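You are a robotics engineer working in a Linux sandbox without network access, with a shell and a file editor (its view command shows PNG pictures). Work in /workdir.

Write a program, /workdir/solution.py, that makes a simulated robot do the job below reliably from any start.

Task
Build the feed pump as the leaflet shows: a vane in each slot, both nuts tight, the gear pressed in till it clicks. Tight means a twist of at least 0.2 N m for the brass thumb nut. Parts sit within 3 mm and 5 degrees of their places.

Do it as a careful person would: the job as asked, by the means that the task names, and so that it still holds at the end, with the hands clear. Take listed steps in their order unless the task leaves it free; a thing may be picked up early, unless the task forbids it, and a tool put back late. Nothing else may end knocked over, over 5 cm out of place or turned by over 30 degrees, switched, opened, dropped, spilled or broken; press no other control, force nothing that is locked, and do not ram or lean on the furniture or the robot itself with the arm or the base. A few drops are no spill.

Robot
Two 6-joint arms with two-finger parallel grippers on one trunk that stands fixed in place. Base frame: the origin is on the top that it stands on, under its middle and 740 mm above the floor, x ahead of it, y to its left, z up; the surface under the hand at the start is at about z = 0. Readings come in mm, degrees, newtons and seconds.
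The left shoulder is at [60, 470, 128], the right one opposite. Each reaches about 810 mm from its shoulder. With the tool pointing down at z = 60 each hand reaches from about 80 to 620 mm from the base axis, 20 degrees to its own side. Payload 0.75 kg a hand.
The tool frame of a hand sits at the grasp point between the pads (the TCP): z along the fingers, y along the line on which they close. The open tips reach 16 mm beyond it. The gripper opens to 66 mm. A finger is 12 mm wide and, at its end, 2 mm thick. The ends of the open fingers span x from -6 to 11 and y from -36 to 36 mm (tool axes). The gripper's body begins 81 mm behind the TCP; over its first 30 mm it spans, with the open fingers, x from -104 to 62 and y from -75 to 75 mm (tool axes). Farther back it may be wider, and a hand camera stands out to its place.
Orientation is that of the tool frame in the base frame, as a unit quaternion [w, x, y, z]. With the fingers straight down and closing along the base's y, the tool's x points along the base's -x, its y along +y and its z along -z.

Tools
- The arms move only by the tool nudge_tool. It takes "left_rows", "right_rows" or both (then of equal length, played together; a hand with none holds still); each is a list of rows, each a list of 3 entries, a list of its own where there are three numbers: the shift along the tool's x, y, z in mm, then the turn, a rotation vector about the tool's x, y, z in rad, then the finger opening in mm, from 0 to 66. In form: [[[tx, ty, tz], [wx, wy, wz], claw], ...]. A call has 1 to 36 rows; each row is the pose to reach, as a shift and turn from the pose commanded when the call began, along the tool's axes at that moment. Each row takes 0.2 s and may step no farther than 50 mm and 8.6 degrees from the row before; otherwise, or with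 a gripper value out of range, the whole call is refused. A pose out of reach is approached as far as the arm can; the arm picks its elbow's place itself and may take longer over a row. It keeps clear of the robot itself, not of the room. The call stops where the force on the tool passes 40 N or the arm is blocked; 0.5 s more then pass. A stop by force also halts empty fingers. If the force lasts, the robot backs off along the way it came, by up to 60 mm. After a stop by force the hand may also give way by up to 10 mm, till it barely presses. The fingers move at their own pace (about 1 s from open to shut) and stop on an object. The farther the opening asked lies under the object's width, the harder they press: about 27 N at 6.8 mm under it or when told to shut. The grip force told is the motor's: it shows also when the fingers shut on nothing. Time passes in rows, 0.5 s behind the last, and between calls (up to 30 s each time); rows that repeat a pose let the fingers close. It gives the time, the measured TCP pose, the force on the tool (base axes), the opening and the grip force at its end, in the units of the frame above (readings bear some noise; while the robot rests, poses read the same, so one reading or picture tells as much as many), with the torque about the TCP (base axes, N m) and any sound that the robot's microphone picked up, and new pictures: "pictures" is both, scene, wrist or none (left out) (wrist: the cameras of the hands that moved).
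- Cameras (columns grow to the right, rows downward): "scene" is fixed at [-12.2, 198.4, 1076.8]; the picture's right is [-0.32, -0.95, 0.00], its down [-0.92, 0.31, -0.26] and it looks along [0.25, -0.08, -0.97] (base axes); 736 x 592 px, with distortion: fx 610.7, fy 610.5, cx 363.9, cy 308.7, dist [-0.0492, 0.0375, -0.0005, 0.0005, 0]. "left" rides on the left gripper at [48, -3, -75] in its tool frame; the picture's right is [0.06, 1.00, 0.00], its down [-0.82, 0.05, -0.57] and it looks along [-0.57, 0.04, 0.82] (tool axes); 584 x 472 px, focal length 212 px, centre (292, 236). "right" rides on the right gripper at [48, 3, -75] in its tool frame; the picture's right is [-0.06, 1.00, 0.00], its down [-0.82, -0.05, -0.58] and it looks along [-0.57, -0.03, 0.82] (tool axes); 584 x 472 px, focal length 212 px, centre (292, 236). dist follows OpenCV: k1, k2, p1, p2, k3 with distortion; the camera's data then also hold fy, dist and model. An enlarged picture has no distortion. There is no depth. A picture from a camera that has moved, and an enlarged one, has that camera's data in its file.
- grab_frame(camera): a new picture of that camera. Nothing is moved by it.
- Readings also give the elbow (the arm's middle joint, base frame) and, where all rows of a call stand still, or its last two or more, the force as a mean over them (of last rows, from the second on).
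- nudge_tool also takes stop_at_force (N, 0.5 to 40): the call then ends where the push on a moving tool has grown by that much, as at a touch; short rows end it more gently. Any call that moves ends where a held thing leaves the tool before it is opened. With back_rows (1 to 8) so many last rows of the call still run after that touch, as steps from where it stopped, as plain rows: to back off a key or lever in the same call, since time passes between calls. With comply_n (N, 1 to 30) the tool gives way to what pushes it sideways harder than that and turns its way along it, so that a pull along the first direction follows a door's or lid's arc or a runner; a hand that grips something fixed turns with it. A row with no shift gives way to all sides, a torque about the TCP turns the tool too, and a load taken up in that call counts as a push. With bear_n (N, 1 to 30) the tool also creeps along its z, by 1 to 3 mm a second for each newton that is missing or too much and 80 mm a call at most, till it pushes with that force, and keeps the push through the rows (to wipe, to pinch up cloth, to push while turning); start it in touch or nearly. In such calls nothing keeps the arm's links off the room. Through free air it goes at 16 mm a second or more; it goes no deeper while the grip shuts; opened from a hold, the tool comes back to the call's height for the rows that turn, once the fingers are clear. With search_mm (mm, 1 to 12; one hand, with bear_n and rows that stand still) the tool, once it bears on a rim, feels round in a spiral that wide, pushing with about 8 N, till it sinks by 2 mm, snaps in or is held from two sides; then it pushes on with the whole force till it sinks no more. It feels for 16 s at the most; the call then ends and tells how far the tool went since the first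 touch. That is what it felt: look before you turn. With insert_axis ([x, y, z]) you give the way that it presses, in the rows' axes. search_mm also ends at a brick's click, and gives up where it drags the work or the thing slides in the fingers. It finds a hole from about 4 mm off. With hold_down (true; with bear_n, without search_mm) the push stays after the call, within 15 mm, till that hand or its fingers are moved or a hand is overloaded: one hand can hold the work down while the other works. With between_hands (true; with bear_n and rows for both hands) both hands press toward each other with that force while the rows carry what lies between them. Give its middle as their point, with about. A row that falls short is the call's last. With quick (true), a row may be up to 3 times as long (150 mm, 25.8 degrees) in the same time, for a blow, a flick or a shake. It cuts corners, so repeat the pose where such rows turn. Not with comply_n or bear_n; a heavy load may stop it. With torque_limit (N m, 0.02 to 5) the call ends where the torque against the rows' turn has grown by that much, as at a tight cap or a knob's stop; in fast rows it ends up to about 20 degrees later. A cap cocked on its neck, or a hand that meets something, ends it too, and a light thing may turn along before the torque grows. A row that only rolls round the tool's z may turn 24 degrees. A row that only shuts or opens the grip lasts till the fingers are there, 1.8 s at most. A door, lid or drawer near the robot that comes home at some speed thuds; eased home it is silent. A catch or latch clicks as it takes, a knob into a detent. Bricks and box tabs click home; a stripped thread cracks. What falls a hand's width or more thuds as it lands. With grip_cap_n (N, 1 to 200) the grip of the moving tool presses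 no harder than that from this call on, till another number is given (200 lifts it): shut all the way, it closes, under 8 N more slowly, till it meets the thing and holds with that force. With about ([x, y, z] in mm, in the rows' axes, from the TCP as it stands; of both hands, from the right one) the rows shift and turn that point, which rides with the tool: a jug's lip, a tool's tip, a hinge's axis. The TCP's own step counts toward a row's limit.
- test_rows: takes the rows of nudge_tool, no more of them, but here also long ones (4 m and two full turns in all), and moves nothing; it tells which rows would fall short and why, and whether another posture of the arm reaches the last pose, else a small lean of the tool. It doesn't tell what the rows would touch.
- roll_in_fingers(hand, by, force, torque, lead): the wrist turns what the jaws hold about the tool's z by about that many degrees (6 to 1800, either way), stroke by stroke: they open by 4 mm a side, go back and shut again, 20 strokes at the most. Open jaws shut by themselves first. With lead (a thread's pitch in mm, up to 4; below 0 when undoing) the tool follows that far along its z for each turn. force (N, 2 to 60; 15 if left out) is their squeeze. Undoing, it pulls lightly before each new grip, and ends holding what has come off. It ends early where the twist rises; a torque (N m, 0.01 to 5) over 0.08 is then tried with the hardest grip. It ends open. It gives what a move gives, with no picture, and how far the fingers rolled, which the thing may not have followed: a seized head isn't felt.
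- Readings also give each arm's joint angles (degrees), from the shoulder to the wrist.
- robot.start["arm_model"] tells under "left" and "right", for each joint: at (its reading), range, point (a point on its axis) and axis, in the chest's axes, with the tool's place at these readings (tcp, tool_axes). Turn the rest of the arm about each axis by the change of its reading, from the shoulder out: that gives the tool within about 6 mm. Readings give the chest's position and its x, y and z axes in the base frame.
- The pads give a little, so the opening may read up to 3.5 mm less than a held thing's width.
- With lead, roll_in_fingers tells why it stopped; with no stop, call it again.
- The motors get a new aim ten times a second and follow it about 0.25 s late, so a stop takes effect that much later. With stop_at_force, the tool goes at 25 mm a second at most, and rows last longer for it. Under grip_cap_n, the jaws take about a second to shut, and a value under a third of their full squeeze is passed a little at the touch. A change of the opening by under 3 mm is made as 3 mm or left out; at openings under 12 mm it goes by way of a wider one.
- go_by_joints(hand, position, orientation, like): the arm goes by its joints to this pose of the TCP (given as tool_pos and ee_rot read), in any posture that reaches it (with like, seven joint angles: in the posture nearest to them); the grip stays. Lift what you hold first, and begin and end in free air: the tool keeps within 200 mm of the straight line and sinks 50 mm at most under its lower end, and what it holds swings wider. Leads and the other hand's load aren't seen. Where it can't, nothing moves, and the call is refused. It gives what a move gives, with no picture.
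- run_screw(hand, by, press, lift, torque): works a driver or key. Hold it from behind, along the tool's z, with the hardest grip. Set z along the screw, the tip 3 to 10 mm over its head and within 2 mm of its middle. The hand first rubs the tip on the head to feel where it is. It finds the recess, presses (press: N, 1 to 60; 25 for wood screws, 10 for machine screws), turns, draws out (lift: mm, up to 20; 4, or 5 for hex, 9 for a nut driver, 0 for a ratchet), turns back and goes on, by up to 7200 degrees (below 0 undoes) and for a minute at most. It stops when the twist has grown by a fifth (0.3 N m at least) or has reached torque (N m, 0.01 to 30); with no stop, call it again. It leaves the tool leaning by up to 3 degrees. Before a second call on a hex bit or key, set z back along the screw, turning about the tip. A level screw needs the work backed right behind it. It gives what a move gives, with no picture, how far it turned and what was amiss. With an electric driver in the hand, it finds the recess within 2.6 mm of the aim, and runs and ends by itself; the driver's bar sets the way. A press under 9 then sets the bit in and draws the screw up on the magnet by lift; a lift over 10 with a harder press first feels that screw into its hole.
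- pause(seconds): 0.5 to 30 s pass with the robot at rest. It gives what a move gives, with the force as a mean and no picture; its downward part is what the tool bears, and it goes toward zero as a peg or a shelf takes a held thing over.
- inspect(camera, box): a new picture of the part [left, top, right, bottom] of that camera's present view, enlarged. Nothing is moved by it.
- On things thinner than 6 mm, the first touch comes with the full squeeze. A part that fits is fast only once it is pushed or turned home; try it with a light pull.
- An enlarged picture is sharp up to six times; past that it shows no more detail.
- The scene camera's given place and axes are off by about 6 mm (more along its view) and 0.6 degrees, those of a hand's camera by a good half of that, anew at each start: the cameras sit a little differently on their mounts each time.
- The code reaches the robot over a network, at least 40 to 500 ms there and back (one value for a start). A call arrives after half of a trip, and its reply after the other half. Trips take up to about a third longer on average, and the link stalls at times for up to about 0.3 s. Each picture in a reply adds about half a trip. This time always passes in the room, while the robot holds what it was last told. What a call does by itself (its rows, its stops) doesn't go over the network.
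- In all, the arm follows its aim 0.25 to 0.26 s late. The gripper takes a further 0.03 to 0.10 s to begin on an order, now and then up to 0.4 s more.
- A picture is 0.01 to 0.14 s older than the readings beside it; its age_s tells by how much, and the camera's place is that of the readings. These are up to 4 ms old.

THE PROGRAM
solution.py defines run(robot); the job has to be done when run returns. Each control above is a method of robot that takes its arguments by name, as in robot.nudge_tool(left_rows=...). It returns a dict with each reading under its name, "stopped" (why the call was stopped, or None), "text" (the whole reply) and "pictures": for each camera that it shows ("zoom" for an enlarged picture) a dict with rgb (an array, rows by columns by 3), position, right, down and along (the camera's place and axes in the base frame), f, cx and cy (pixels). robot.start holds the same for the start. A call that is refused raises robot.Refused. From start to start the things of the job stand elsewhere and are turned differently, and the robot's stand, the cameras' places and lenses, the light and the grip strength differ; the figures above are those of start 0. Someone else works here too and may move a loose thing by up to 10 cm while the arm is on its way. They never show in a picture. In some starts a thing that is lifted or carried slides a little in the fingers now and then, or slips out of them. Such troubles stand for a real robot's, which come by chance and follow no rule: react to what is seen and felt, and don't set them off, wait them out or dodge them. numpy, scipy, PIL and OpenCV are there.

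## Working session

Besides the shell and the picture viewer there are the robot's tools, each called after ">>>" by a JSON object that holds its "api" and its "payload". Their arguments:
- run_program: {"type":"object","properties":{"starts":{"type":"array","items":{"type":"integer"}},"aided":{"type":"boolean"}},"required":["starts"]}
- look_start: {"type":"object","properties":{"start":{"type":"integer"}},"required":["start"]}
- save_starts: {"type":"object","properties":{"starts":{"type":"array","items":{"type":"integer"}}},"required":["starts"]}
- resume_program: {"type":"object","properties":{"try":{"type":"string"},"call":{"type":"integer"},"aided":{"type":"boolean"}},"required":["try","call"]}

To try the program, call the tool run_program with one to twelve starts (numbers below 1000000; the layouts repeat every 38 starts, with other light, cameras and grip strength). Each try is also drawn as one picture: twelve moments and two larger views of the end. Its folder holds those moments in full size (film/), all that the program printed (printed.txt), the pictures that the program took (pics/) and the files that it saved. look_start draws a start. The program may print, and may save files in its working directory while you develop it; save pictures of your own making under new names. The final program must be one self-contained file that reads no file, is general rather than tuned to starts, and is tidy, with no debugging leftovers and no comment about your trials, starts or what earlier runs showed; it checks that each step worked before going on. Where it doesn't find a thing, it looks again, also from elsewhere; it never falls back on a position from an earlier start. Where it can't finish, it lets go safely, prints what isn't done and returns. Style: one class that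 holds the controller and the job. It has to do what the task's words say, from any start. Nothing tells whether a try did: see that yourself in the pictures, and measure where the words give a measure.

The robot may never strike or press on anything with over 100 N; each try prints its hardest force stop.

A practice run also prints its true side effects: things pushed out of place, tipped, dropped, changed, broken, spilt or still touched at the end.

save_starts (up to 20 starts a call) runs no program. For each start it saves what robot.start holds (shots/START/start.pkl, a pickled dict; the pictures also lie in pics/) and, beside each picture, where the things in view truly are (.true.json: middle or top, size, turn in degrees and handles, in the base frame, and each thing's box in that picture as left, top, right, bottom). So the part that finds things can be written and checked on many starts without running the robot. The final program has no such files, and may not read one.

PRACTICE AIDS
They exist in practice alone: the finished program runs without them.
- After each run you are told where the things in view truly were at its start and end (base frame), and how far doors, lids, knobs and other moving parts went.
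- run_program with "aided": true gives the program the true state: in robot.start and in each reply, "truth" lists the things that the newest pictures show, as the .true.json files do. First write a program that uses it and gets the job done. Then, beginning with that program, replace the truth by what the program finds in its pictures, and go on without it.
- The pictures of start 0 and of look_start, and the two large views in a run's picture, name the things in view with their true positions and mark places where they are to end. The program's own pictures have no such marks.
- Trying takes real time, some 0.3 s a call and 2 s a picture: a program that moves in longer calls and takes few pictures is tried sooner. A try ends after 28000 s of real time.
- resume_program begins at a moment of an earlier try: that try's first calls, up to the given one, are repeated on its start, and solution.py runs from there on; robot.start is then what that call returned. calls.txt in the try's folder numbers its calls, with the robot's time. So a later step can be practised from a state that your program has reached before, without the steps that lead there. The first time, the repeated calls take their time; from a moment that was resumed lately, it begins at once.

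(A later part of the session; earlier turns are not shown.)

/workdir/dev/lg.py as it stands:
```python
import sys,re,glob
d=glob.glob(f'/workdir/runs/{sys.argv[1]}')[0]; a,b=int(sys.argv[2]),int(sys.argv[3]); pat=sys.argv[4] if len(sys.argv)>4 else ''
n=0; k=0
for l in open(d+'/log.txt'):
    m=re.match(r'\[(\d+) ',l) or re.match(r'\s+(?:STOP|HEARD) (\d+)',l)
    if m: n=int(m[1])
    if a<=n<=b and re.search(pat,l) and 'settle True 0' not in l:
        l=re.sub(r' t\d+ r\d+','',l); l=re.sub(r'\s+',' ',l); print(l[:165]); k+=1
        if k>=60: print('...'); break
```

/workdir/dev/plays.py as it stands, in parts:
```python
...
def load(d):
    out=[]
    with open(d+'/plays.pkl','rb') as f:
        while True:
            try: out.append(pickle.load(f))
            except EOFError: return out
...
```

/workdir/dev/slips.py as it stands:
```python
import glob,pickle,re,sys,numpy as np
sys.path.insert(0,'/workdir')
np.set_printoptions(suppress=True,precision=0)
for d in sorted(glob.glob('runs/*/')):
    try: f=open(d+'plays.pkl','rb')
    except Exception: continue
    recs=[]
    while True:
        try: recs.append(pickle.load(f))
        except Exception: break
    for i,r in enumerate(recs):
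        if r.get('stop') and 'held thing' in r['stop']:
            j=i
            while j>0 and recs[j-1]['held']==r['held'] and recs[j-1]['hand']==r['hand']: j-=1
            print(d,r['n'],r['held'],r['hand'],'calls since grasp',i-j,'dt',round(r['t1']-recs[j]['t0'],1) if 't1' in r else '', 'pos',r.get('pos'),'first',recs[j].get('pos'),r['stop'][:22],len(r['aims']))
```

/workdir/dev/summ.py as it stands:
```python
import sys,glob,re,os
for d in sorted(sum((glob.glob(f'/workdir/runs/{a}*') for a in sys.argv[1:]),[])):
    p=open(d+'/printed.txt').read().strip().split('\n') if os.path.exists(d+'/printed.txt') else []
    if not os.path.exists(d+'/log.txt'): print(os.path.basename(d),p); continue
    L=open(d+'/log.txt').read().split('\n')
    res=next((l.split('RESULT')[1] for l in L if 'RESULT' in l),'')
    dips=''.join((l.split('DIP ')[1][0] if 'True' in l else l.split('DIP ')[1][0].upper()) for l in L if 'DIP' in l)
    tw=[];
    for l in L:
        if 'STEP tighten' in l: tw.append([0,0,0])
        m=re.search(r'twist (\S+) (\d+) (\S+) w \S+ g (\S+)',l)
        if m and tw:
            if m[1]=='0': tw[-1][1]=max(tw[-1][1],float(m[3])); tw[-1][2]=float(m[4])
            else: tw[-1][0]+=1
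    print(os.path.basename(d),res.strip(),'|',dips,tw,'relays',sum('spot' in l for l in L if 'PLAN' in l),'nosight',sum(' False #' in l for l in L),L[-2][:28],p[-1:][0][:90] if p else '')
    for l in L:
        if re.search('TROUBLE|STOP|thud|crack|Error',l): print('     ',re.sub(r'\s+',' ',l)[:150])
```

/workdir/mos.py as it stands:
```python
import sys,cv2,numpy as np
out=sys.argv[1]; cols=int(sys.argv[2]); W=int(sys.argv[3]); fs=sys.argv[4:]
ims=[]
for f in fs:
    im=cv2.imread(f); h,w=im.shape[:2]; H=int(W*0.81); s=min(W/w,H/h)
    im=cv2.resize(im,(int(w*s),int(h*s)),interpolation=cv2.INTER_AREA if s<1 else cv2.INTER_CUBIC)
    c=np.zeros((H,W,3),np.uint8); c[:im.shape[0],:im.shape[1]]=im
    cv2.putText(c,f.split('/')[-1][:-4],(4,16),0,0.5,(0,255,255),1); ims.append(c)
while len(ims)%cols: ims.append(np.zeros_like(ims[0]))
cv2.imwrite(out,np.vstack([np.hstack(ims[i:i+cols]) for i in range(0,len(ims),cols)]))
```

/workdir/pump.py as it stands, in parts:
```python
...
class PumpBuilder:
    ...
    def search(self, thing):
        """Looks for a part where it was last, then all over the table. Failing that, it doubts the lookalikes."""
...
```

```bash
cd /workdir; for d in runs/043*; do echo $d; grep -E "DROP|STOP|thud" $d/log.txt | cut -c1-130; done; python dev/summ.py 043 | grep "^043" | cut -c1-200
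```

```text
runs/043_start181
[295 t464 r363] DROP cover [111. 233. 103.]
   HEARD 296 nudge_tool heard: thud
[314 t496 r380] DROP cover [173. 191. 122.]
   HEARD 315 nudge_tool heard: thud
[339 t535 r408] DROP cover [359. 106.  89.]
runs/043_start182
[324 t488 r395] DROP nut [305.  13. 121.]
[642 t1093 r1259] DROP gear [310.  49. 108.]
[738 t1276 r1394] DROP gear [306.  53.  51.]
   STOP 746 nudge_tool stopped in row 3 (left hand): the held thing left the tool; the commanded pose is now the measured one
runs/043_start183
[158 t252 r219] DROP rotor [ 368. -288.  104.]
   HEARD 159 nudge_tool heard: thud
[301 t473 r403] DROP vane [223.  51. 117.]
   HEARD 302 nudge_tool heard: thud
[320 t500 r423] DROP vane [182. 288. 102.]
   STOP 485 nudge_tool stopped in row 15 (right hand): the held thing left the tool; the commanded pose is now the measured one
runs/043_start188
[402 t757 r535] DROP cover [145. 298. 114.]
   HEARD 403 nudge_tool heard: thud
[423 t798 r560] DROP cover [153. 277. 110.]
   HEARD 424 nudge_tool heard: thud
[443 t839 r585] DROP cover [167. 190. 121.]
runs/043_start193
[283 t459 r373] DROP vane [269. 149.  97.]
[364 t585 r465] DROP cover [165. 352. 105.]
runs/043_start196
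   STOP 151 nudge_tool stopped in row 6 (right hand): the held thing left the tool; the commanded pose is now the measured one
   STOP 407 nudge_tool stopped in row 6 (left hand): the held thing left the tool; the commanded pose is now the measured one
[433 t828 r588] DROP nut [289.  62. 124.]
[617 t1210 r1112] DROP nut [130. -55. 104.]
   HEARD 618 nudge_tool heard: thud
[808 t1611 r1579] DROP gear [455.  97. 108.]
runs/043_start198
[466 t884 r823] DROP nut [233.  13. 120.]
   HEARD 467 nudge_tool heard: thud
[522 t1018 r924] DROP nut [ 140. -112.  124.]
   HEARD 523 nudge_tool heard: thud
[548 t1064 r956] DROP nut [318.  -9. 121.]
runs/043_start199
   STOP 122 nudge_tool stopped in row 7 (left hand): the held thing left the tool; the commanded pose is now the measured one
[321 t475 r384] DROP vane [378. 214. 126.]
   HEARD 322 nudge_tool heard: thud
[542 t847 r857] DROP nut [270. 384. 124.]
   HEARD 543 nudge_tool heard: thud
[566 t880 r883] DROP nut [251. 433. 116.]
runs/043_start200
[134 t282 r212] DROP liner [286. -29.  85.]
[166 t361 r253] DROP rotor [286. -33.  90.]
[226 t468 r319] DROP vane [290. -47.  51.]
runs/043_start201
[304 t502 r389] DROP cover [117. 231. 109.]
   HEARD 305 nudge_tool heard: thud
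[323 t531 r407] DROP cover [138. 173. 122.]
   HEARD 324 nudge_tool heard: thud
[523 t894 r890] DROP nut [296.   1. 123.]
runs/043_start204
[275 t520 r381] DROP vane [263. 172. 106.]
[328 t637 r453] DROP vane [214.  84. 107.]
   HEARD 329 nudge_tool heard: thud
[620 t1245 r1099] DROP nut [231. 186.  87.]
runs/043_start206
[90 t142 r136] DROP plate [273. 269. 119.]
043_start181 layout 29 err 5.9 6.6 | plrvvvvnng [[33, 0.26, 26.0], [33, 0.29, 26.1]] relays 2 nosight 3 [759 t1313 r1352] END The pump is built.
043_start182 layout 30 err 5.2 7.1 | plrvvvvcng [[39, 0.28, 33.2], [36, 0.29, 33.0]] relays 2 nosight 8 [752 t1301 r1420] END The pump is built.
043_start183 layout 31 err 2.3 3.7 | plrvvvcnng [[39, 0.27, 29.0], [35, 0.28, 29.4]] relays 6 nosight 3 [885 t1471 r1585] END The pump is built.
043_start188 layout 36 err 1.8 9.4 | plrvvvvcnng [[31, 0.34, 33.3], [36, 0.33, 32.9]] relays 4 nosight 3 [771 t1521 r1442] END The pump is built.
043_start193 layout 3 err 6.8 11.8 | plrvVvvcnng [[33, 0.34, 31.7], [30, 0.32, 32.2]] relays 2 nosight 4 [677 t1164 r1156] END The pump is built.
043_start196 layout 6 err 3.2 5.0 | plrvvvvcnng [[37, 0.3, 29.1], [40, 0.26, 29.0]] relays 4 nosight 6 [864 t1713 r1668] END The pump is built.
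043_start198 layout 8 err 2.6 5.4 | plrvvvvcn [[31, 0.36, 33.1]] relays 10 nosight 30 [1639 t3562 r2903] END Giving up, as it went wrong too often. Not done: fit a nut, fit a gear
043_start199 layout 9 err 1.4 2.7 | plrvVVvvvcnn [[35, 0.32, 33.0], [136, 0.06, 33.2], [216, 0.06, 32.7], [216, 0.06, 33.0], [216, 0.11, 32.6], [216, 0.07, 33.1], [216, 0.08, 32.5], [216, 0.08, 33.2],
043_start200 layout 10 err 3.3 3.9 | pvvvcnng [[43, 0.28, 27.6], [35, 0.29, 26.6]] relays 0 nosight 5 [745 t1576 r1535] END The pump is built.
043_start201 layout 11 err 2.5 3.7 | plrvvvvcn [[37, 0.3, 33.4]] relays 11 nosight 35 [1752 t3099 r2926] END Giving up, as it went wrong too often. Not done: fit a nut, fit a gear
043_start204 layout 14 err 8.2 10.4 | plrvVvvvcng [[33, 0.35, 33.2], [32, 0.33, 32.7]] relays 3 nosight 3 [742 t1519 r1394] END The pump is built.
043_start206 layout 16 err 5.2 9.4 |  [] relays 0 nosight 1 [258 t433 r337] END Giving up, as the plate is nowhere to be seen. Not done: fit a plate, fit a liner, fit a r
```

```bash
cd /workdir && python dev/slips.py | tail -7; python - <<'E'
import glob,re
for d in sorted(glob.glob('runs/03[2-9]*')+glob.glob('runs/04*')):
    try: L=open(d+'/log.txt').read().split('\n')
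    except Exception: continue
    for l in L:
        m=re.search(r'\[(\d+) t(\d+).*held (\w+) (\w+) .*change \[(.*?)\]',l)
        if m:
            v=[float(x) for x in m[5].split()]
            if abs(v[2])>2: print(d,m[1],m[3],'ref' in l,v)
E
python dev/lg.py 043_start199 560 640 | grep -v -E "twist|settle" | cut -c1-230 | head -50
```

```text
runs/042_start159/ 163 rotor right calls since grasp 1 dt 5.0 pos [174.4, -73.6, 159.5] first [160.7, -124.0, 65.8] stopped in row 6 (righ 17
runs/042_start159/ 515 nut right calls since grasp 0 dt 2.3 pos [431.3, -260.2, 39.3] first [431.3, -260.2, 39.3] stopped in row 7 (righ 7
runs/043_start182/ 745 gear left calls since grasp 14 dt 29.5 pos [307.0, 57.1, 121.7] first [179.8, 173.5, 67.3] stopped in row 3 (left 8
runs/043_start183/ 484 nut right calls since grasp 1 dt 5.7 pos [185.5, 21.3, 61.0] first [147.3, -285.8, 41.0] stopped in row 15 (rig 19
runs/043_start196/ 150 rotor right calls since grasp 0 dt 2.5 pos [271.7, -320.9, 65.7] first [271.7, -320.9, 65.7] stopped in row 6 (righ 7
runs/043_start196/ 406 nut left calls since grasp 0 dt 2.4 pos [329.6, 2.2, 39.7] first [329.6, 2.2, 39.7] stopped in row 6 (left 7
runs/043_start199/ 121 liner left calls since grasp 1 dt 4.1 pos [98.3, 280.3, 131.3] first [58.3, 274.0, 42.4] stopped in row 7 (left 30
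runs/032_start48 69 plate False [1.22, 0.02, 4.86, -0.19, -2.11, -0.06]
runs/032_start87 283 vane False [0.88, 0.07, -2.82, 0.36, -0.74, -0.29]
runs/036_start104 67 plate False [-0.23, 0.02, 5.57, -0.05, -2.46, -0.13]
runs/036_start110 269 vane False [-1.02, -0.15, 6.05, -0.01, -1.1, -0.08]
runs/036_start113 158 vane False [5.89, 0.14, 5.62, 0.13, -4.65, 1.29]
runs/036_start113 327 vane False [4.7, 0.37, 8.44, -0.88, -11.89, 0.28]
runs/036_start113 340 vane False [5.4, -0.0, -4.58, 0.12, -1.31, 0.19]
runs/036_start113 360 vane False [4.19, -0.54, -4.49, 0.2, 2.96, 1.16]
runs/036_start113 369 vane False [2.92, 0.6, 7.47, 1.15, 2.9, 1.57]
runs/036_start113 384 vane False [2.79, 0.61, 11.41, -0.48, 1.49, 0.38]
runs/036_start94 263 vane False [0.6, -0.18, -4.26, 0.17, -1.14, -0.14]
runs/036_start97 171 vane False [5.54, 0.21, 7.71, -0.99, -4.13, -1.8]
runs/036_start97 197 vane False [4.01, -0.04, 3.14, 0.43, -0.06, 0.33]
runs/036_start97 253 vane False [4.75, -0.02, -4.22, 1.36, -8.65, 1.3]
runs/036_start97 288 vane False [1.04, -0.17, -4.49, 0.06, -4.28, -0.32]
runs/036_start99 262 vane False [6.93, 0.24, -2.39, -0.72, -3.43, -0.26]
runs/036_start99 315 vane False [4.76, 0.29, -2.42, 0.46, 3.12, 0.83]
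runs/036_start99 336 vane False [-10.21, -1.11, 4.02, 0.79, 0.27, -3.39]
runs/036_start99 375 vane False [3.01, 0.14, 8.11, -1.13, 2.51, -1.47]
runs/036_start99 438 vane False [6.42, 0.8, 4.99, 0.18, -2.57, 0.41]
runs/040_start115 247 vane False [-0.83, -0.17, 2.16, -0.07, -0.49, 0.01]
runs/040_start115 320 vane False [-1.91, 0.1, 3.61, 0.07, -0.45, -0.15]
runs/040_start115 383 cover False [-0.04, 0.04, 5.46, 0.27, -1.81, -0.09]
runs/040_start116 369 vane False [0.62, 0.18, 2.52, 0.08, 0.38, 0.23]
runs/042_start152 301 vane False [-1.31, 0.13, 3.71, -0.65, 0.36, -0.45]
runs/042_start156 132 liner False [0.11, 0.06, 3.73, -0.03, -0.27, -0.02]
runs/042_start156 306 vane False [-1.3, 0.0, 2.16, 0.02, 0.76, -0.06]
runs/042_start159 94 plate False [-0.07, 0.01, 3.85, -0.11, -1.75, -0.1]
runs/042_start164 323 cover False [0.04, 0.04, 3.32, 0.24, -1.55, -0.26]
runs/042_start179 123 liner False [0.04, 0.08, 5.92, -0.34, -0.39, -0.12]
runs/043_start181 547 nut False [0.04, 0.05, 3.98, -0.35, -0.09, -0.0]
runs/043_start183 91 plate False [0.02, -0.01, 3.96, -0.12, -1.93, -0.02]
runs/043_start193 257 vane False [-0.75, 0.09, 2.01, -0.01, 1.33, 0.08]
runs/043_start193 389 cover False [-0.34, 0.02, 3.3, -0.16, -2.01, -0.04]
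runs/043_start196 174 rotor False [-0.4, -0.62, 3.45, 0.96, -0.47, -2.01]
runs/043_start196 320 vane False [-1.3, -0.25, 3.47, -0.09, 1.26, 0.1]
runs/043_start198 296 vane False [0.42, -0.0, 4.02, -0.22, 0.26, -0.06]
runs/043_start198 331 cover False [1.8, 0.11, 5.17, -0.26, 0.45, 0.12]
runs/043_start199 179 rotor False [3.81, -0.01, 7.15, 1.46, 0.85, 3.8]
runs/043_start201 275 vane False [-2.34, -0.01, 6.63, 0.06, -1.5, 0.1]
runs/043_start204 132 liner False [0.06, -0.03, 4.33, 0.22, -0.2, -0.46]
runs/043_start204 244 vane False [-0.68, 0.04, 2.02, 0.2, -0.09, -0.05]
runs/043_start204 381 vane False [-0.16, 0.05, 2.43, 0.03, 0.56, 0.01]
runs/043_start204 476 cover False [-0.1, 0.06, 2.7, -0.32, -1.57, -0.14]
[562] lower True 5 19.7 -> [-0.5 0.4 -0.9] [1.8, -0.7, 0.8] 
[563] closed 24.5 
[564] held nut True #185 score 0.77 ref change [ 0.21 0.04 -0.41 -0.13 -0.24 0. ] w 24.5 
[566] DROP nut [251. 433. 116.] 
[568] TROUBLE RuntimeError('the nut slipped out') 
[568] CHECKPOINT 15 
[569] STEP fit_part nut 
[572] sight l cover True #186 score 0.73 seen 0.74 inn [-0.18 0.17 0.34 -0.09 0.39 -0.04] at [ 0.4 -0.4 57. -0. ] 
[572] sight l block True #187 score 0.73 seen 0.64 inn [-0.14 -0.23 0.01 0.05 0.1 0.1 ] at [256.5 494.9 0.1 38.3] 
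[573] sight l nut False #188 score 0.14 seen 1.00 inn None at [-37. 0. 74.3 -0. ] 
[573] seated nut False 
[575] sight l block True #189 score 0.66 seen 0.79 inn [ 0.42 -0.19 -0.44 0.09 -0.96 -0.36] at [256.6 494.8 0.1 38.2] 
[575] finds l #190 ['nut~1 0.75 a0.61', 'nut~2 0.78 a0.68', 'nut~1 0.57 a0.45', 'nut~1 0.48 a0.41'] 
[576] ident nut -> None #191 ['rotor 0.13', 'rotor~0 0.22', 'rotor~1 0.34', 'rotor~2 0.14', 'nut 0.21', 'nut~0 0.23', 'nut~1 0.38', 'nut~2 0.18', 'gear 0.16', 'gear~
[577] ident nut -> nut #192 ['rotor 0.13', 'rotor~0 0.16', 'rotor~1 0.44', 'rotor~2 0.17', 'nut 0.63', 'nut~0 0.38', 'nut~1 0.51', 'nut~2 0.58', 'gear 0.27', 'gear~0
[577] enter nut True new [ 0. 0. -1.39 0.5 0.7 -0. ] 
[578] ident nut -> None #193 ['rotor 0.10', 'rotor~0 0.08', 'rotor~1 0.24', 'rotor~2 0.10', 'nut 0.11', 'nut~0 0.12', 'nut~1 0.40', 'nut~2 0.09', 'gear 0.07', 'gear~
[579] ident nut -> None #194 ['rotor 0.10', 'rotor~0 0.08', 'rotor~1 0.56', 'rotor~2 0.08', 'nut 0.07', 'nut~0 0.09', 'nut~1 0.39', 'nut~2 0.07', 'gear 0.06', 'gear~
[579] PLAN nut left cost 1.8 pick 0.9 lean -10 open 42 from [261. 434. -0.] direct 0.5s 
[581] sight l nut True #195 score 0.61 seen 0.93 inn [-0.19 0.28 -1.08 0.18 0.49 0. ] at [260.8 434.2 -0. -0.7] 
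[583] sight l nut True #196 score 0.49 seen 0.89 inn [ 0.15 -0.47 -4.18 0.98 1.09 0.01] at [260.8 434.1 -0.1 -2.9] 
[589] lower True 5 18.7 -> [-0.6 0.5 -0.7] [-1.0, 0.8, -0.6] 
[590] closed 24.8 
[591] held nut False #197 score 0.21 ref change [0. 0. 0. 0. 0. 0.] w 24.8 
[594] sight l cover True #198 score 0.90 seen 0.36 inn [-0.28 -0.03 0.92 -0.12 0.58 -0.17] at [ 0.4 -0.3 57.1 -0. ] 
[594] sight l block True #199 score 0.84 seen 0.25 inn [-0.47 0.44 0.05 0.26 1.4 0.19] at [256.5 494.9 0.2 38.2] 
[596] held nut False #200 score 0.33/0.35/0.35/0.27/0.31/0.31 change [0. 0. 0. 0. 0. 0.] w 24.8 
[597] sight l cover True #201 score 0.88 seen 0.38 inn [-0.45 0. 0.5 0.25 0.67 -0.11] at [ 0.4 -0.3 57. -0. ] 
[597] sight l block True #202 score 0.87 seen 0.23 inn [-0.28 0.38 -4.21 -0.9 0.59 0.27] at [256.5 494.9 0.2 38.2] 
[599] sight l cover True #203 score 0.87 seen 0.40 inn [-0.2 -0.24 0.95 0.45 0.72 -0.02] at [ 0.4 -0.4 57.1 -0. ] 
[599] sight l block True #204 score 0.86 seen 0.23 inn [-0.16 0.17 -3.53 -0.88 0.51 0.25] at [256.5 494.9 0.2 38.2] 
[604] lower True 3 10.7 -> [ 0.1 0.3 -0.6] [-1.5, -0.4, 2.3] 
[604] DIP nut True [ 0.19 -0.28 -5.44] r 171 l out -0.99 
[604] lower True 0 2.3 -> [ 0.1 0.3 -2.3] [-1.5, -0.4, 2.3] 
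[609] sight l cover True #205 score 0.78 seen 0.59 inn [-0.42 -0.2 0.83 0.04 0.54 -0.09] at [ 0.4 -0.4 57.1 -0. ] 
[609] sight l block True #206 score 0.84 seen 0.30 inn [-0.41 0.1 -0.18 -0.21 1.05 0.25] at [256.5 494.9 0.2 38.2] 
[610] sight l nut False #207 score 0.24 seen 1.00 inn None at [-37. 0. 74.3 30. ] 
[610] seated nut False 
[612] sight l cover True #208 score 0.73 seen 0.63 inn [ 0.02 0.17 0.55 -0.24 0.33 -0.06] at [ 0.4 -0.4 57.1 -0.1] 
[612] sight l block True #209 score 0.87 seen 0.32 inn [-0.38 -0.3 -0.12 -0.16 0.73 0.17] at [256.4 494.8 0.2 38.2] 
[613] sight l nut True #210 score 0.49 seen 1.00 inn [-0.31 0.01 -3.47 -0.44 -1.17 0. ] at [-37.5 0.8 74.2 30. ] 
[613] seated nut True 
[613] CHECKPOINT 16 
[613] STEP tighten 
[615] sight l cover True #211 score 0.83 seen 0.60 inn [-0.28 -0.41 0.59 -1.12 -0.57 -0.09] at [ 0.4 -0.4 57.1 -0.1] 
[615] sight l block True #212 score 0.76 seen 0.37 inn [-0.1 -0.39 -0.23 -1.07 0.31 0.19] at [256.4 494.9 0.2 38.2] 
[616] sight l nut False #213 score 0.18 seen 1.00 inn None at [-37.5 0.8 74.2 30. ] 
[623] lower True 5 23.2 -> [-0.1 -0.2 0.1] [-0.7, -1.7, 1.0] 
...
```

```bash
cd /workdir && d=runs/043_start199; python mos.py /tmp/m.png 4 380 $d/f190_* $d/f192_* $d/f195_* $d/f196_* $d/f197_* $d/f207_* $d/f210_* $d/f213_* && echo ok; ls $d/pics | head -3; ls $d/pics | wc -l
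```

```text
ok
000_left.json
000_left.png
000_right.json
464
```

View /tmp/m.png

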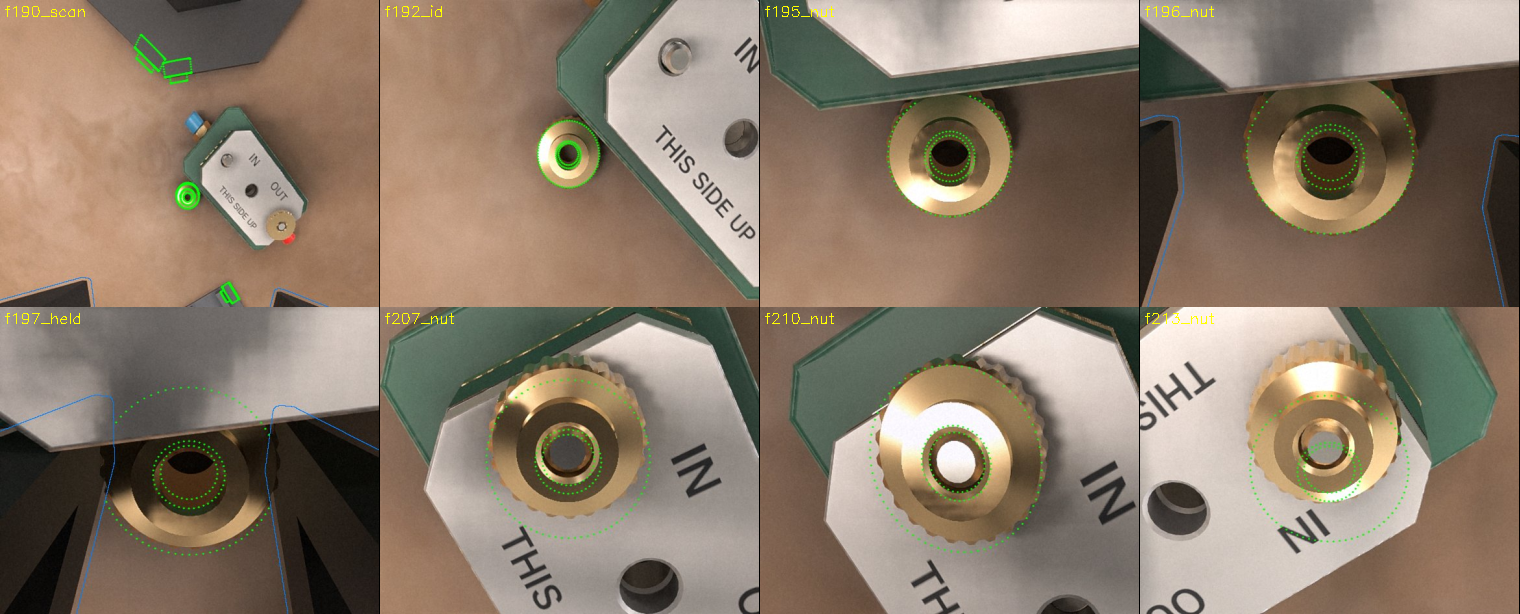

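```bash
cd /workdir && for d in runs/04[23]*; do grep -B1 -E "enter (nut|gear|rotor) True new" $d/log.txt | grep ident | awk -v d=$d '{ if ($2+0>=0) print d, $0}' | python -c "
import sys,re
for l in sys.stdin:
    n=int(re.search(r'\[(\d+) t',l)[1])
    if n<100: continue
    sc=sorted([(float(b),a) for a,b in re.findall(r\"'(\S+) ([\d.]+)'\",l)],reverse=True)[:3]
    if '~' in sc[0][1] or sc[0][0]-sc[1][0]<.25: print(l.split()[0][5:],n,re.search('#\d+',l)[0],sc)
"; done; ls runs/043_start199/pics | tail -3
```

```text
042_start156 707 #201 [(0.62, 'gear~0'), (0.26, 'gear~1'), (0.22, 'nut~0')]
042_start156 719 #209 [(0.63, 'gear'), (0.39, 'nut~1'), (0.27, 'nut~2')]
042_start159 169 #94 [(0.56, 'rotor~0'), (0.26, 'nut~1'), (0.21, 'nut')]
042_start167 475 #179 [(0.63, 'nut'), (0.55, 'nut~0'), (0.43, 'gear')]
042_start174 517 #185 [(0.62, 'nut'), (0.56, 'nut~0'), (0.43, 'nut~2')]
042_start176 508 #197 [(0.68, 'nut'), (0.58, 'nut~0'), (0.44, 'gear')]
042_start178 678 #207 [(0.58, 'gear~0'), (0.21, 'rotor~1'), (0.2, 'rotor')]
043_start181 526 #176 [(0.67, 'nut'), (0.56, 'nut~0'), (0.43, 'gear')]
043_start182 652 #194 [(0.64, 'gear~2'), (0.39, 'gear~1'), (0.36, 'nut~1')]
043_start182 686 #204 [(0.59, 'gear~1'), (0.48, 'nut~1'), (0.35, 'nut~0')]
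043_start183 187 #107 [(0.61, 'rotor~2'), (0.6, 'rotor'), (0.43, 'gear~1')]
043_start183 224 #119 [(0.67, 'rotor~1'), (0.45, 'gear~0'), (0.27, 'nut~1')]
043_start183 493 #210 [(0.65, 'nut'), (0.52, 'nut~0'), (0.42, 'gear')]
043_start183 689 #237 [(0.61, 'nut'), (0.52, 'nut~0'), (0.43, 'gear')]
043_start196 444 #184 [(0.75, 'nut'), (0.61, 'nut~0'), (0.47, 'nut~2')]
043_start196 624 #210 [(0.65, 'nut'), (0.48, 'nut~2'), (0.39, 'gear')]
043_start198 473 #184 [(0.59, 'nut~2'), (0.45, 'nut'), (0.36, 'gear')]
043_start198 506 #191 [(0.6, 'nut~1'), (0.34, 'nut'), (0.3, 'gear~1')]
043_start198 566 #214 [(0.71, 'nut~0'), (0.26, 'nut~1'), (0.26, 'gear~0')]
043_start198 660 #272 [(0.58, 'gear~0'), (0.37, 'rotor~0'), (0.27, 'nut~0')]
043_start198 661 #273 [(0.67, 'nut~0'), (0.38, 'rotor~0'), (0.23, 'gear~0')]
043_start198 798 #369 [(0.63, 'gear~0'), (0.25, 'nut~0'), (0.2, 'rotor~0')]
043_start198 812 #381 [(0.7, 'nut~0'), (0.27, 'gear~1'), (0.21, 'rotor~1')]
043_start198 918 #451 [(0.67, 'gear~1'), (0.65, 'nut~1'), (0.56, 'rotor~1')]
043_start198 953 #478 [(0.67, 'nut~0'), (0.35, 'rotor~0'), (0.26, 'rotor~1')]
043_start198 1095 #576 [(0.56, 'gear~0'), (0.16, 'nut~1'), (0.16, 'nut~0')]
043_start198 1099 #580 [(0.66, 'nut~0'), (0.23, 'rotor~1'), (0.23, 'rotor~0')]
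043_start198 1225 #667 [(0.55, 'gear~0'), (0.25, 'nut~1'), (0.25, 'nut~0')]
043_start198 1244 #682 [(0.68, 'nut~0'), (0.26, 'rotor~1'), (0.25, 'rotor~0')]
043_start198 1378 #776 [(0.61, 'gear~0'), (0.26, 'nut~0'), (0.2, 'nut~1')]
043_start198 1472 #840 [(0.67, 'gear~0'), (0.35, 'rotor~1'), (0.29, 'nut~1')]
043_start198 1530 #874 [(0.57, 'nut~1'), (0.54, 'rotor~1'), (0.52, 'gear~1')]
043_start198 1630 #948 [(0.6, 'nut~0'), (0.32, 'rotor~0'), (0.19, 'rotor~1')]
043_start199 577 #192 [(0.63, 'nut'), (0.58, 'nut~2'), (0.54, 'gear~1')]
043_start201 546 #208 [(0.71, 'nut~0'), (0.26, 'rotor~0'), (0.23, 'nut~1')]
043_start201 648 #274 [(0.59, 'gear~0'), (0.35, 'nut~0'), (0.26, 'rotor~0')]
043_start201 771 #367 [(0.52, 'nut~1'), (0.49, 'gear~1'), (0.46, 'rotor~1')]
043_start201 903 #465 [(0.71, 'nut~0'), (0.26, 'rotor~0'), (0.26, 'gear~0')]
043_start201 928 #480 [(0.67, 'nut~0'), (0.32, 'gear~0'), (0.27, 'rotor~0')]
043_start201 944 #490 [(0.72, 'nut~0'), (0.34, 'rotor~0'), (0.22, 'nut~1')]
043_start201 1052 #564 [(0.56, 'gear~0'), (0.31, 'nut~0'), (0.26, 'rotor~0')]
043_start201 1144 #633 [(0.58, 'gear~0'), (0.2, 'nut'), (0.19, 'nut~1')]
043_start201 1181 #664 [(0.52, 'nut~1'), (0.5, 'gear~1'), (0.38, 'rotor~0')]
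043_start201 1402 #833 [(0.53, 'nut~1'), (0.51, 'gear~1'), (0.42, 'rotor~1')]
043_start201 1536 #933 [(0.71, 'nut~0'), (0.27, 'rotor~0'), (0.22, 'gear~1')]
043_start201 1642 #996 [(0.61, 'gear~0'), (0.29, 'rotor~0'), (0.24, 'rotor')]
043_start201 1672 #1020 [(0.72, 'nut~0'), (0.27, 'rotor~0'), (0.2, 'rotor')]
043_start201 1687 #1029 [(0.58, 'nut~1'), (0.46, 'gear~1'), (0.41, 'rotor~1')]
043_start201 1744 #1069 [(0.64, 'nut~0'), (0.37, 'nut~1'), (0.33, 'gear~0')]
967_zoom.png
968_zoom.json
968_zoom.png<string>:7: SyntaxWarning: invalid escape sequence '\d'
<string>:7: SyntaxWarning: invalid escape sequence '\d'
<string>:7: SyntaxWarning: invalid escape sequence '\d'
<string>:7: SyntaxWarning: invalid escape sequence '\d'
<string>:7: SyntaxWarning: invalid escape sequence '\d'
<string>:7: SyntaxWarning: invalid escape sequence '\d'
<string>:7: SyntaxWarning: invalid escape sequence '\d'
<string>:7: SyntaxWarning: invalid escape sequence '\d'
<string>:7: SyntaxWarning: invalid escape sequence '\d'
<string>:7: SyntaxWarning: invalid escape sequence '\d'
<string>:7: SyntaxWarning: invalid escape sequence '\d'
<string>:7: SyntaxWarning: invalid escape sequence '\d'
<string>:7: SyntaxWarning: invalid escape sequence '\d'
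<string>:7: SyntaxWarning: invalid escape sequence '\d'
<string>:7: SyntaxWarning: invalid escape sequence '\d'
<string>:7: SyntaxWarning: invalid escape sequence '\d'
<string>:7: SyntaxWarning: invalid escape sequence '\d'
<string>:7: SyntaxWarning: invalid escape sequence '\d'
<string>:7: SyntaxWarning: invalid escape sequence '\d'
<string>:7: SyntaxWarning: invalid escape sequence '\d'
<string>:7: SyntaxWarning: invalid escape sequence '\d'
<string>:7: SyntaxWarning: invalid escape sequence '\d'
<string>:7: SyntaxWarning: invalid escape sequence '\d'
<string>:7: SyntaxWarning: invalid escape sequence '\d'
```

```bash
cd /workdir && python dev/lg.py 043_start198 546 640 | grep -v -E "twist|settle" | cut -c1-170 | head -36; echo; python dev/lg.py 043_start206 88 130 | cut -c1-170 | head -24
```

```text
[546] held nut True #202 score 0.80 ref change [-0.41 -0.01 -0.08 0.09 0.35 -0.03] w 24.5 
[548] DROP nut [318. -9. 121.] 
[550] TROUBLE RuntimeError('the nut slipped out') 
[550] CHECKPOINT 16 
[551] STEP fit_part nut 
[554] sight r cover True #203 score 0.72 seen 0.67 inn [ 0.43 0.23 -0.07 0.41 -0.28 -0.06] at [ 0. -0.6 57. 0.1] 
[554] sight r block True #204 score 0.64 seen 0.64 inn [ 0.15 -0.18 -0.24 0.05 -0. -0.2 ] at [317.5 -41.3 -0.2 -91.1] 
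[555] sight r nut False #205 score 0.12 seen 1.00 inn None at [-37. -0. 74.3 0. ] 
[555] seated nut False 
[557] sight r block True #206 score 0.71 seen 0.63 inn [ 0.07 -0.21 -0.94 0.07 -0.12 -0.01] at [317.5 -41.2 -0.2 -91.1] 
[557] finds r #207 ['nut~1 0.62 a0.61', 'nut~0 0.51 a0.52', 'nut 0.46 a0.54', 'nut~0 0.43 a0.44'] 
[558] ident nut -> None #208 ['rotor 0.08', 'rotor~0 0.11', 'rotor~1 0.19', 'rotor~2 0.17', 'nut 0.09', 'nut~0 0.09', 'nut~1 0.09', 'nut~2 0.10', 'gear 0.13', 'gear~
[559] ident nut -> nut~0 #209 ['rotor 0.17', 'rotor~0 0.31', 'rotor~1 0.20', 'rotor~2 0.12', 'nut 0.15', 'nut~0 0.71', 'nut~1 0.16', 'nut~2 0.09', 'gear 0.10', 'gear
[559] enter nut False old None 
[560] ident nut -> None #210 ['rotor 0.18', 'rotor~0 0.48', 'rotor~1 0.23', 'rotor~2 0.14', 'nut 0.26', 'nut~0 0.28', 'nut~1 0.20', 'nut~2 0.11', 'gear 0.10', 'gear~
[561] ident nut -> None #211 ['rotor 0.14', 'rotor~0 0.46', 'rotor~1 0.20', 'rotor~2 0.14', 'nut 0.23', 'nut~0 0.25', 'nut~1 0.20', 'nut~2 0.13', 'gear 0.12', 'gear~
[565] sight l block True #212 score 0.75 seen 0.63 inn [ 0.48 -1.3 -2.22 -0.1 0.11 -0.12] at [317.6 -41.2 -0.2 -91.1] 
[565] finds l #213 ['nut~0 0.69 a0.46', 'nut~1 0.60 a0.53', 'nut~0 0.61 a0.38', 'nut~1 0.54 a0.49', 'nut~0 0.55 a0.35'] 
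[566] ident nut -> nut~0 #214 ['rotor 0.16', 'rotor~0 0.21', 'rotor~1 0.18', 'rotor~2 0.13', 'nut 0.21', 'nut~0 0.71', 'nut~1 0.26', 'nut~2 0.16', 'gear 0.09', 'gear
[566] enter nut True new [-0. -0. 1.99 0.02 -0.05 0. ] 
[567] ident nut -> None #215 ['rotor 0.17', 'rotor~0 0.48', 'rotor~1 0.27', 'rotor~2 0.13', 'nut 0.16', 'nut~0 0.20', 'nut~1 0.45', 'nut~2 0.14', 'gear 0.11', 'gear~
[568] ident nut -> nut~0 #216 ['rotor 0.16', 'rotor~0 0.21', 'rotor~1 0.17', 'rotor~2 0.14', 'nut 0.20', 'nut~0 0.65', 'nut~1 0.21', 'nut~2 0.15', 'gear 0.14', 'gear
[568] enter nut False old None 
[569] ident nut -> gear~0 #217 ['rotor 0.16', 'rotor~0 0.18', 'rotor~1 0.22', 'rotor~2 0.12', 'nut 0.20', 'nut~0 0.35', 'nut~1 0.52', 'nut~2 0.13', 'gear 0.19', 'gea
[569] enter gear False old None 
[570] ident nut -> nut~0 #218 ['rotor 0.18', 'rotor~0 0.25', 'rotor~1 0.10', 'rotor~2 0.11', 'nut 0.17', 'nut~0 0.63', 'nut~1 0.19', 'nut~2 0.14', 'gear 0.11', 'gear
[570] enter nut False old None 
[570] PLAN nut~0 right cost 85.1 pick 39.6 lean 49 open 42 from [510. -95. 6.] ('spot', array([ 164., -156., 6.]), np.float64(0.69)) 5.7s 
[573] sight r nut~0 True #219 score 0.58 seen 1.00 inn [ 7.4 -0.25 -8.13 0.27 -0.39 -0.29] at [519.7 -95.5 -0.1 -6.8] 
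[575] sight r nut~0 False #220 score 0.18 seen 1.00 inn None at [519.7 -95.5 -0.1 -6.8] 
[576] sight r nut~0 False #221 score 0.21 seen 1.00 inn None at [519.7 -95.5 -0.1 -6.8] 
[576] TROUBLE RuntimeError('the nut is not where it was') 
[576] CHECKPOINT 17 
[579] STEP fit_part nut 
[581] finds r #222 ['nut~0 0.83 a0.36', 'nut~0 0.70 a0.48'] 
[582] ident nut -> nut~0 #223 ['rotor 0.20', 'rotor~0 0.17', 'rotor~1 0.16', 'rotor~2 0.11', 'nut 0.19', 'nut~0 0.81', 'nut~1 0.19', 'nut~2 0.10', 'gear 0.12', 'gear

[88] held plate True #55 score 0.80 ref change [-0.02 -0.01 0.21 0.23 0.01 -0.13] w 55.7 
[90] DROP plate [273. 269. 119.] 
[92] TROUBLE RuntimeError('the plate slipped out') 
[92] CHECKPOINT 02 
[93] STEP fit_part plate 
[96] sight l block True #56 score 0.59 seen 1.00 inn [-0.18 -0.18 0.11 -0.07 0.28 -0.08] at [ 266.2 203.2 -0.1 -104.1] 
[97] sight l plate False #57 score 0.14 seen 0.72 inn None at [ 0. 0. 32. -0.] 
[97] seated plate False 
[99] sight l block True #58 score 0.53 seen 1.00 inn [-0.29 -0.67 -1.06 -0.11 -0.09 -0.01] at [ 266.1 203.1 -0.1 -104.1] 
[99] finds l #59 ['plate 0.47 a0.58'] 
[100] ident plate -> None #60 ['plate 0.34', 'plate 0.32', 'liner 0.29', 'cover 0.36', 'cover 0.35'] seen 1.00 [290. 294. 14.] 
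[102] sight l block True #61 score 0.61 seen 1.00 inn [ 0.76 0.16 -1.06 -0.12 -0.64 0.08] at [ 266.1 203.2 -0.1 -104.1] 
[102] finds l #62 [] 
[104] sight l cover True #63 score 0.77 seen 1.00 inn [ 0.07 1.66 -0.45 2.26 -2.21 0.04] at [267.8 416.1 -0. 95.3] 
[104] finds l #64 ['plate 0.54 a0.52'] 
[105] ident plate -> plate #65 ['plate 0.73', 'plate 0.38', 'liner 0.34', 'cover 0.44', 'cover 0.42'] seen 1.00 [287. 290. 23.] 
[105] enter plate False old [ 0. 0. 16.75 -22.47 6.69 2.26] 
[107] finds l #66 ['plate 0.61 a0.61'] 
[108] ident plate -> plate #67 ['plate 0.67', 'plate 0.55', 'liner 0.47', 'cover 0.58', 'cover 0.57'] seen 1.00 [288. 290. 22.] 
[108] enter plate False old [ 0. 0. 15.92 -21.36 6.96 2.03] 
[110] sight l liner True #68 score 0.76 seen 1.00 inn [-0.1 0.2 -0.09 0.27 -0.28 -0.07] at [417.1 146.3 0. 121.9] 
[110] finds l #69 ['plate 0.47 a0.84'] 
[111] ident plate -> None #70 ['plate 0.34', 'plate 0.25', 'liner 0.24', 'cover 0.36', 'cover 0.30'] seen 1.00 [375. 8. -16.] 
[113] sight l liner True #71 score 0.72 seen 1.00 inn [ 0.4 -0.16 0.81 0.44 -0.02 0.14] at [417. 146.3 0. 121.9] 
```

```bash
cd /workdir && r=runs; python mos.py /tmp/m.png 5 320 $r/042_start156/f20[0-3]_* $r/042_start156/f209_* $r/042_start178/f20[67]_* $r/043_start198/f21[34]_* $r/043_start198/f223_* $r/042_start167/f179_* $r/043_start183/f107_* $r/043_start183/f119_* $r/043_start182/f194_* $r/043_start182/f204_* $r/043_start198/f184_* $r/043_start198/f191_* $r/043_start198/f205_* $r/043_start206/f065_* $r/043_start201/f19[89]_* && echo ok
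```

```text
ok
```

View /tmp/m.png

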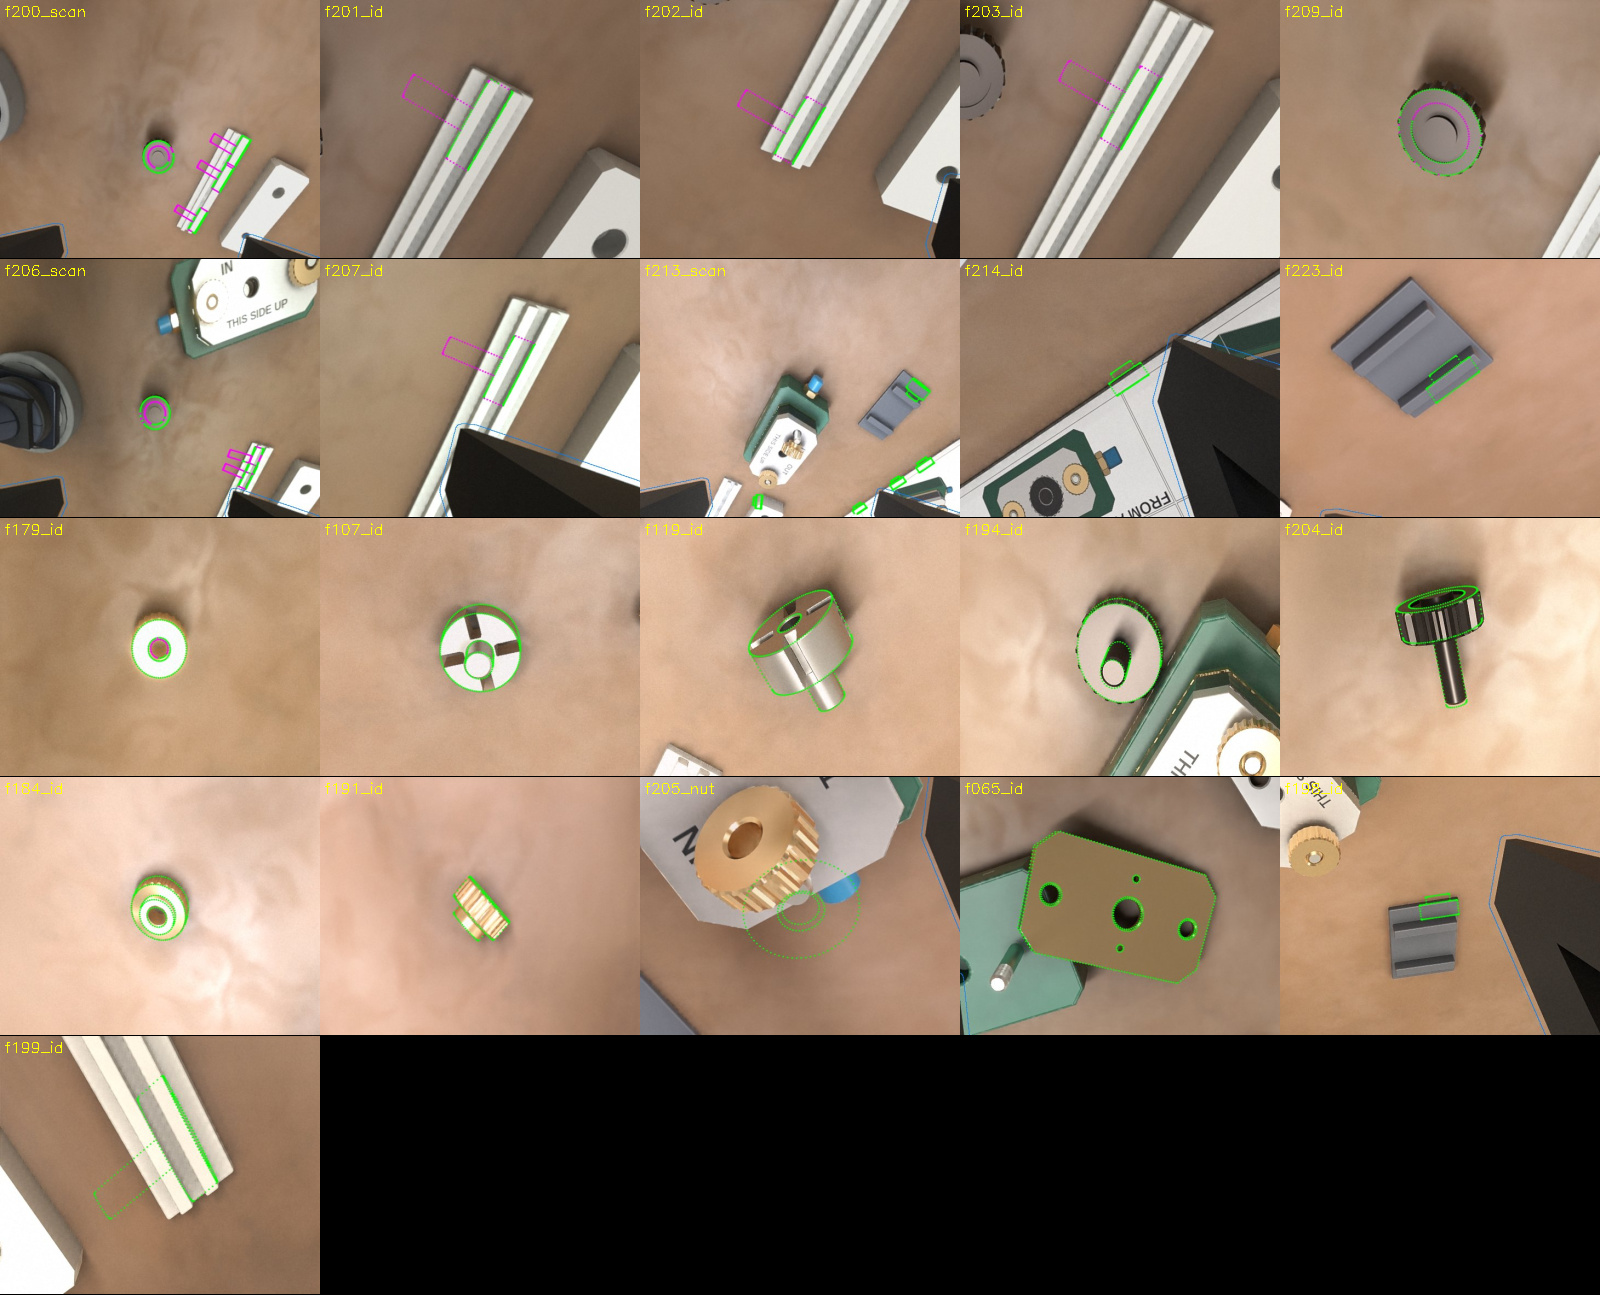

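```bash
cd /workdir && ls runs/043_start198/pics | sed -n '1,400p' | grep png | tr '\n' ' ' | cut -c1-1500; echo; python dev/lg.py 043_start198 470 520 | grep -E "sight|held|PLAN|ident" | cut -c1-150; python - <<'E'
import json
for t in json.load(open('shots/0/pics/000_scene.true.json'))['things']:
    if t['name'] in('plate rest','brass thumb nut','shaft rack','vane rack','drive gear'): print({k:t[k] for k in t if k in('name','size','foot_top_z')})
E
```

```text
000_left.png 000_right.png 000_scene.png 006_zoom.png 008_zoom.png 011_zoom.png 012_zoom.png 015_zoom.png 017_zoom.png 018_zoom.png 020_zoom.png 021_zoom.png 022_zoom.png 025_zoom.png 027_zoom.png 030_zoom.png 031_zoom.png 033_zoom.png 036_zoom.png 038_zoom.png 039_zoom.png 041_zoom.png 043_zoom.png 044_zoom.png 046_zoom.png 047_zoom.png 050_zoom.png 051_zoom.png 055_zoom.png 056_zoom.png 057_zoom.png 058_zoom.png 060_zoom.png 061_zoom.png 064_zoom.png 066_zoom.png 069_zoom.png 070_zoom.png 072_zoom.png 075_zoom.png 077_zoom.png 080_zoom.png 082_zoom.png 087_zoom.png 089_zoom.png 092_zoom.png 094_zoom.png 097_zoom.png 099_zoom.png 1000_zoom.png 1003_zoom.png 1004_zoom.png 1005_zoom.png 1006_zoom.png 1007_zoom.png 1010_zoom.png 1011_zoom.png 1013_zoom.png 1014_zoom.png 1017_zoom.png 1018_zoom.png 1019_zoom.png 1020_zoom.png 1021_zoom.png 1025_zoom.png 1026_zoom.png 1030_zoom.png 1031_zoom.png 1032_zoom.png 1033_zoom.png 1034_zoom.png 1038_zoom.png 1039_zoom.png 1042_zoom.png 1043_zoom.png 1044_zoom.png 1045_zoom.png 1046_zoom.png 1048_zoom.png 1049_zoom.png 1050_zoom.png 1053_zoom.png 1055_zoom.png 1056_zoom.png 1057_zoom.png 1060_zoom.png 1063_zoom.png 1064_zoom.png 1067_zoom.png 106_zoom.png 1071_zoom.png 1073_zoom.png 1074_zoom.png 1077_zoom.png 1079_zoom.png 1080_zoom.png 1081_zoom.png 1083_zoom.png 1084_zoom.png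 1087_zoom.png 1088_zoom.png 1091_zoom.png 1094_zoom.png 1095_zoom.png 1096_zoom.png 1097_zoom.png 1099_zoom.png 1102_zoom.png 1105_zoom.png 1106_zoom.png 1107_zoo

[473] ident nut -> nut~2 #184 ['rotor 0.12', 'rotor~0 0.10', 'rotor~1 0.15', 'rotor~2 0.09', 'nut 0.45', 'nut~0 0.29', 'nut~1 0.31', 'nut~2 0.59', 'ge
[474] ident nut -> None #185 ['rotor 0.19', 'rotor~0 0.16', 'rotor~1 0.13', 'rotor~2 0.15', 'nut 0.18', 'nut~0 0.72', 'nut~1 0.24', 'nut~2 0.16', 'gea
[474] PLAN nut~2 left cost 37.1 pick 3.6 lean -38 open 42 from [176. -20. 15.] ('spot', array([143., -89., 13.]), np.float64(0.0)) 8.3s 
[476] sight l nut~2 True #186 score 0.49 seen 1.00 inn [-0.4 0.28 0.09 -0.27 -0.08 0. ] at [175.4 -20.1 0. -5.6] 
[478] sight l nut~2 True #187 score 0.55 seen 1.00 inn [ 0.42 -0.64 2.36 1.24 -0.16 -0. ] at [176. -20.3 0. -8.7] 
[487] held nut True #188 score 0.57 ref change [ 0.07 -0.06 -0.5 -0.25 -0.36 -0.41] w 24.5 
[491] held nut True #189 score 0.57/0.58/0.21/0.22/0.20/0.20 change [ 0.1 -0.01 -0.03 -0.09 0. -0.15] w 24.5 
[506] ident nut -> nut~1 #191 ['rotor 0.16', 'rotor~0 0.13', 'rotor~1 0.15', 'rotor~2 0.12', 'nut 0.34', 'nut~0 0.23', 'nut~1 0.60', 'nut~2 0.23', 'ge
[506] PLAN nut~1 right cost 12.4 pick 3.6 lean -41 open 42 from [142. -94. 13.] ('spot', array([162., -80., 0.]), np.float64(1.0)) 9.5s 
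[508] sight r nut~1 True #192 score 0.70 seen 1.00 inn [ 0.55 0.9 1.6 0.07 -0.38 0.03] at [ 134.8 -98. 0. -150.5] 
[510] sight r nut~1 True #193 score 0.66 seen 1.00 inn [ 0.32 -0.17 0.44 0.23 -0.24 -0.06] at [ 135. -97.9 0. -150.3] 
[520] held nut True #194 score 0.70 ref change [ 0.31 -0. -0.22 0.03 0.26 -0.08] w 24.5 
{'name': 'brass thumb nut', 'size': [26.0, 26.0, 15.0], 'foot_top_z': [0.0, 15.0]}
{'name': 'brass thumb nut', 'size': [26.0, 26.0, 15.0], 'foot_top_z': [0.0, 15.0]}
{'name': 'drive gear', 'size': [35.0, 35.0, 42.0], 'foot_top_z': [0.0, 42.0]}
{'name': 'shaft rack', 'size': [132.0, 52.0, 26.0], 'foot_top_z': [0.0, 26.0]}
{'name': 'vane rack', 'size': [144.0, 32.0, 12.0], 'foot_top_z': [0.0, 12.0]}
{'name': 'plate rest', 'size': [80.0, 48.0, 12.0], 'foot_top_z': [0.0, 12.0]}
```

```bash
cd /workdir && d=runs/043_start198/pics; ls $d | grep -E "^(47[5-9]|48[6-8]|50[7-9]|51[01]|52[01]).*png" | tr '\n' ' '; python mos.py /tmp/m.png 3 520 $d/476_zoom.png $d/478_zoom.png $d/487_zoom.png $d/508_zoom.png $d/510_zoom.png $d/520_zoom.png && echo ok
```

```text
509_zoom.png 511_zoom.png [ WARN:0@0.008] global loadsave.cpp:275 findDecoder imread_('runs/043_start198/pics/476_zoom.png'): can't open/read file: check file path/integrity
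Traceback (most recent call last):
  File "/workdir/mos.py", line 5, in <module>
    im=cv2.imread(f); h,w=im.shape[:2]; H=int(W*0.81); s=min(W/w,H/h)
                          ^^^^^^^^
AttributeError: 'NoneType' object has no attribute 'shape'
```

```bash
cd /workdir && d=runs/043_start198; python mos.py /tmp/m.png 3 520 $d/f186* $d/f187* $d/f188* $d/pics/509_zoom.png $d/pics/511_zoom.png $d/f194* && echo ok
```

```text
ok
```

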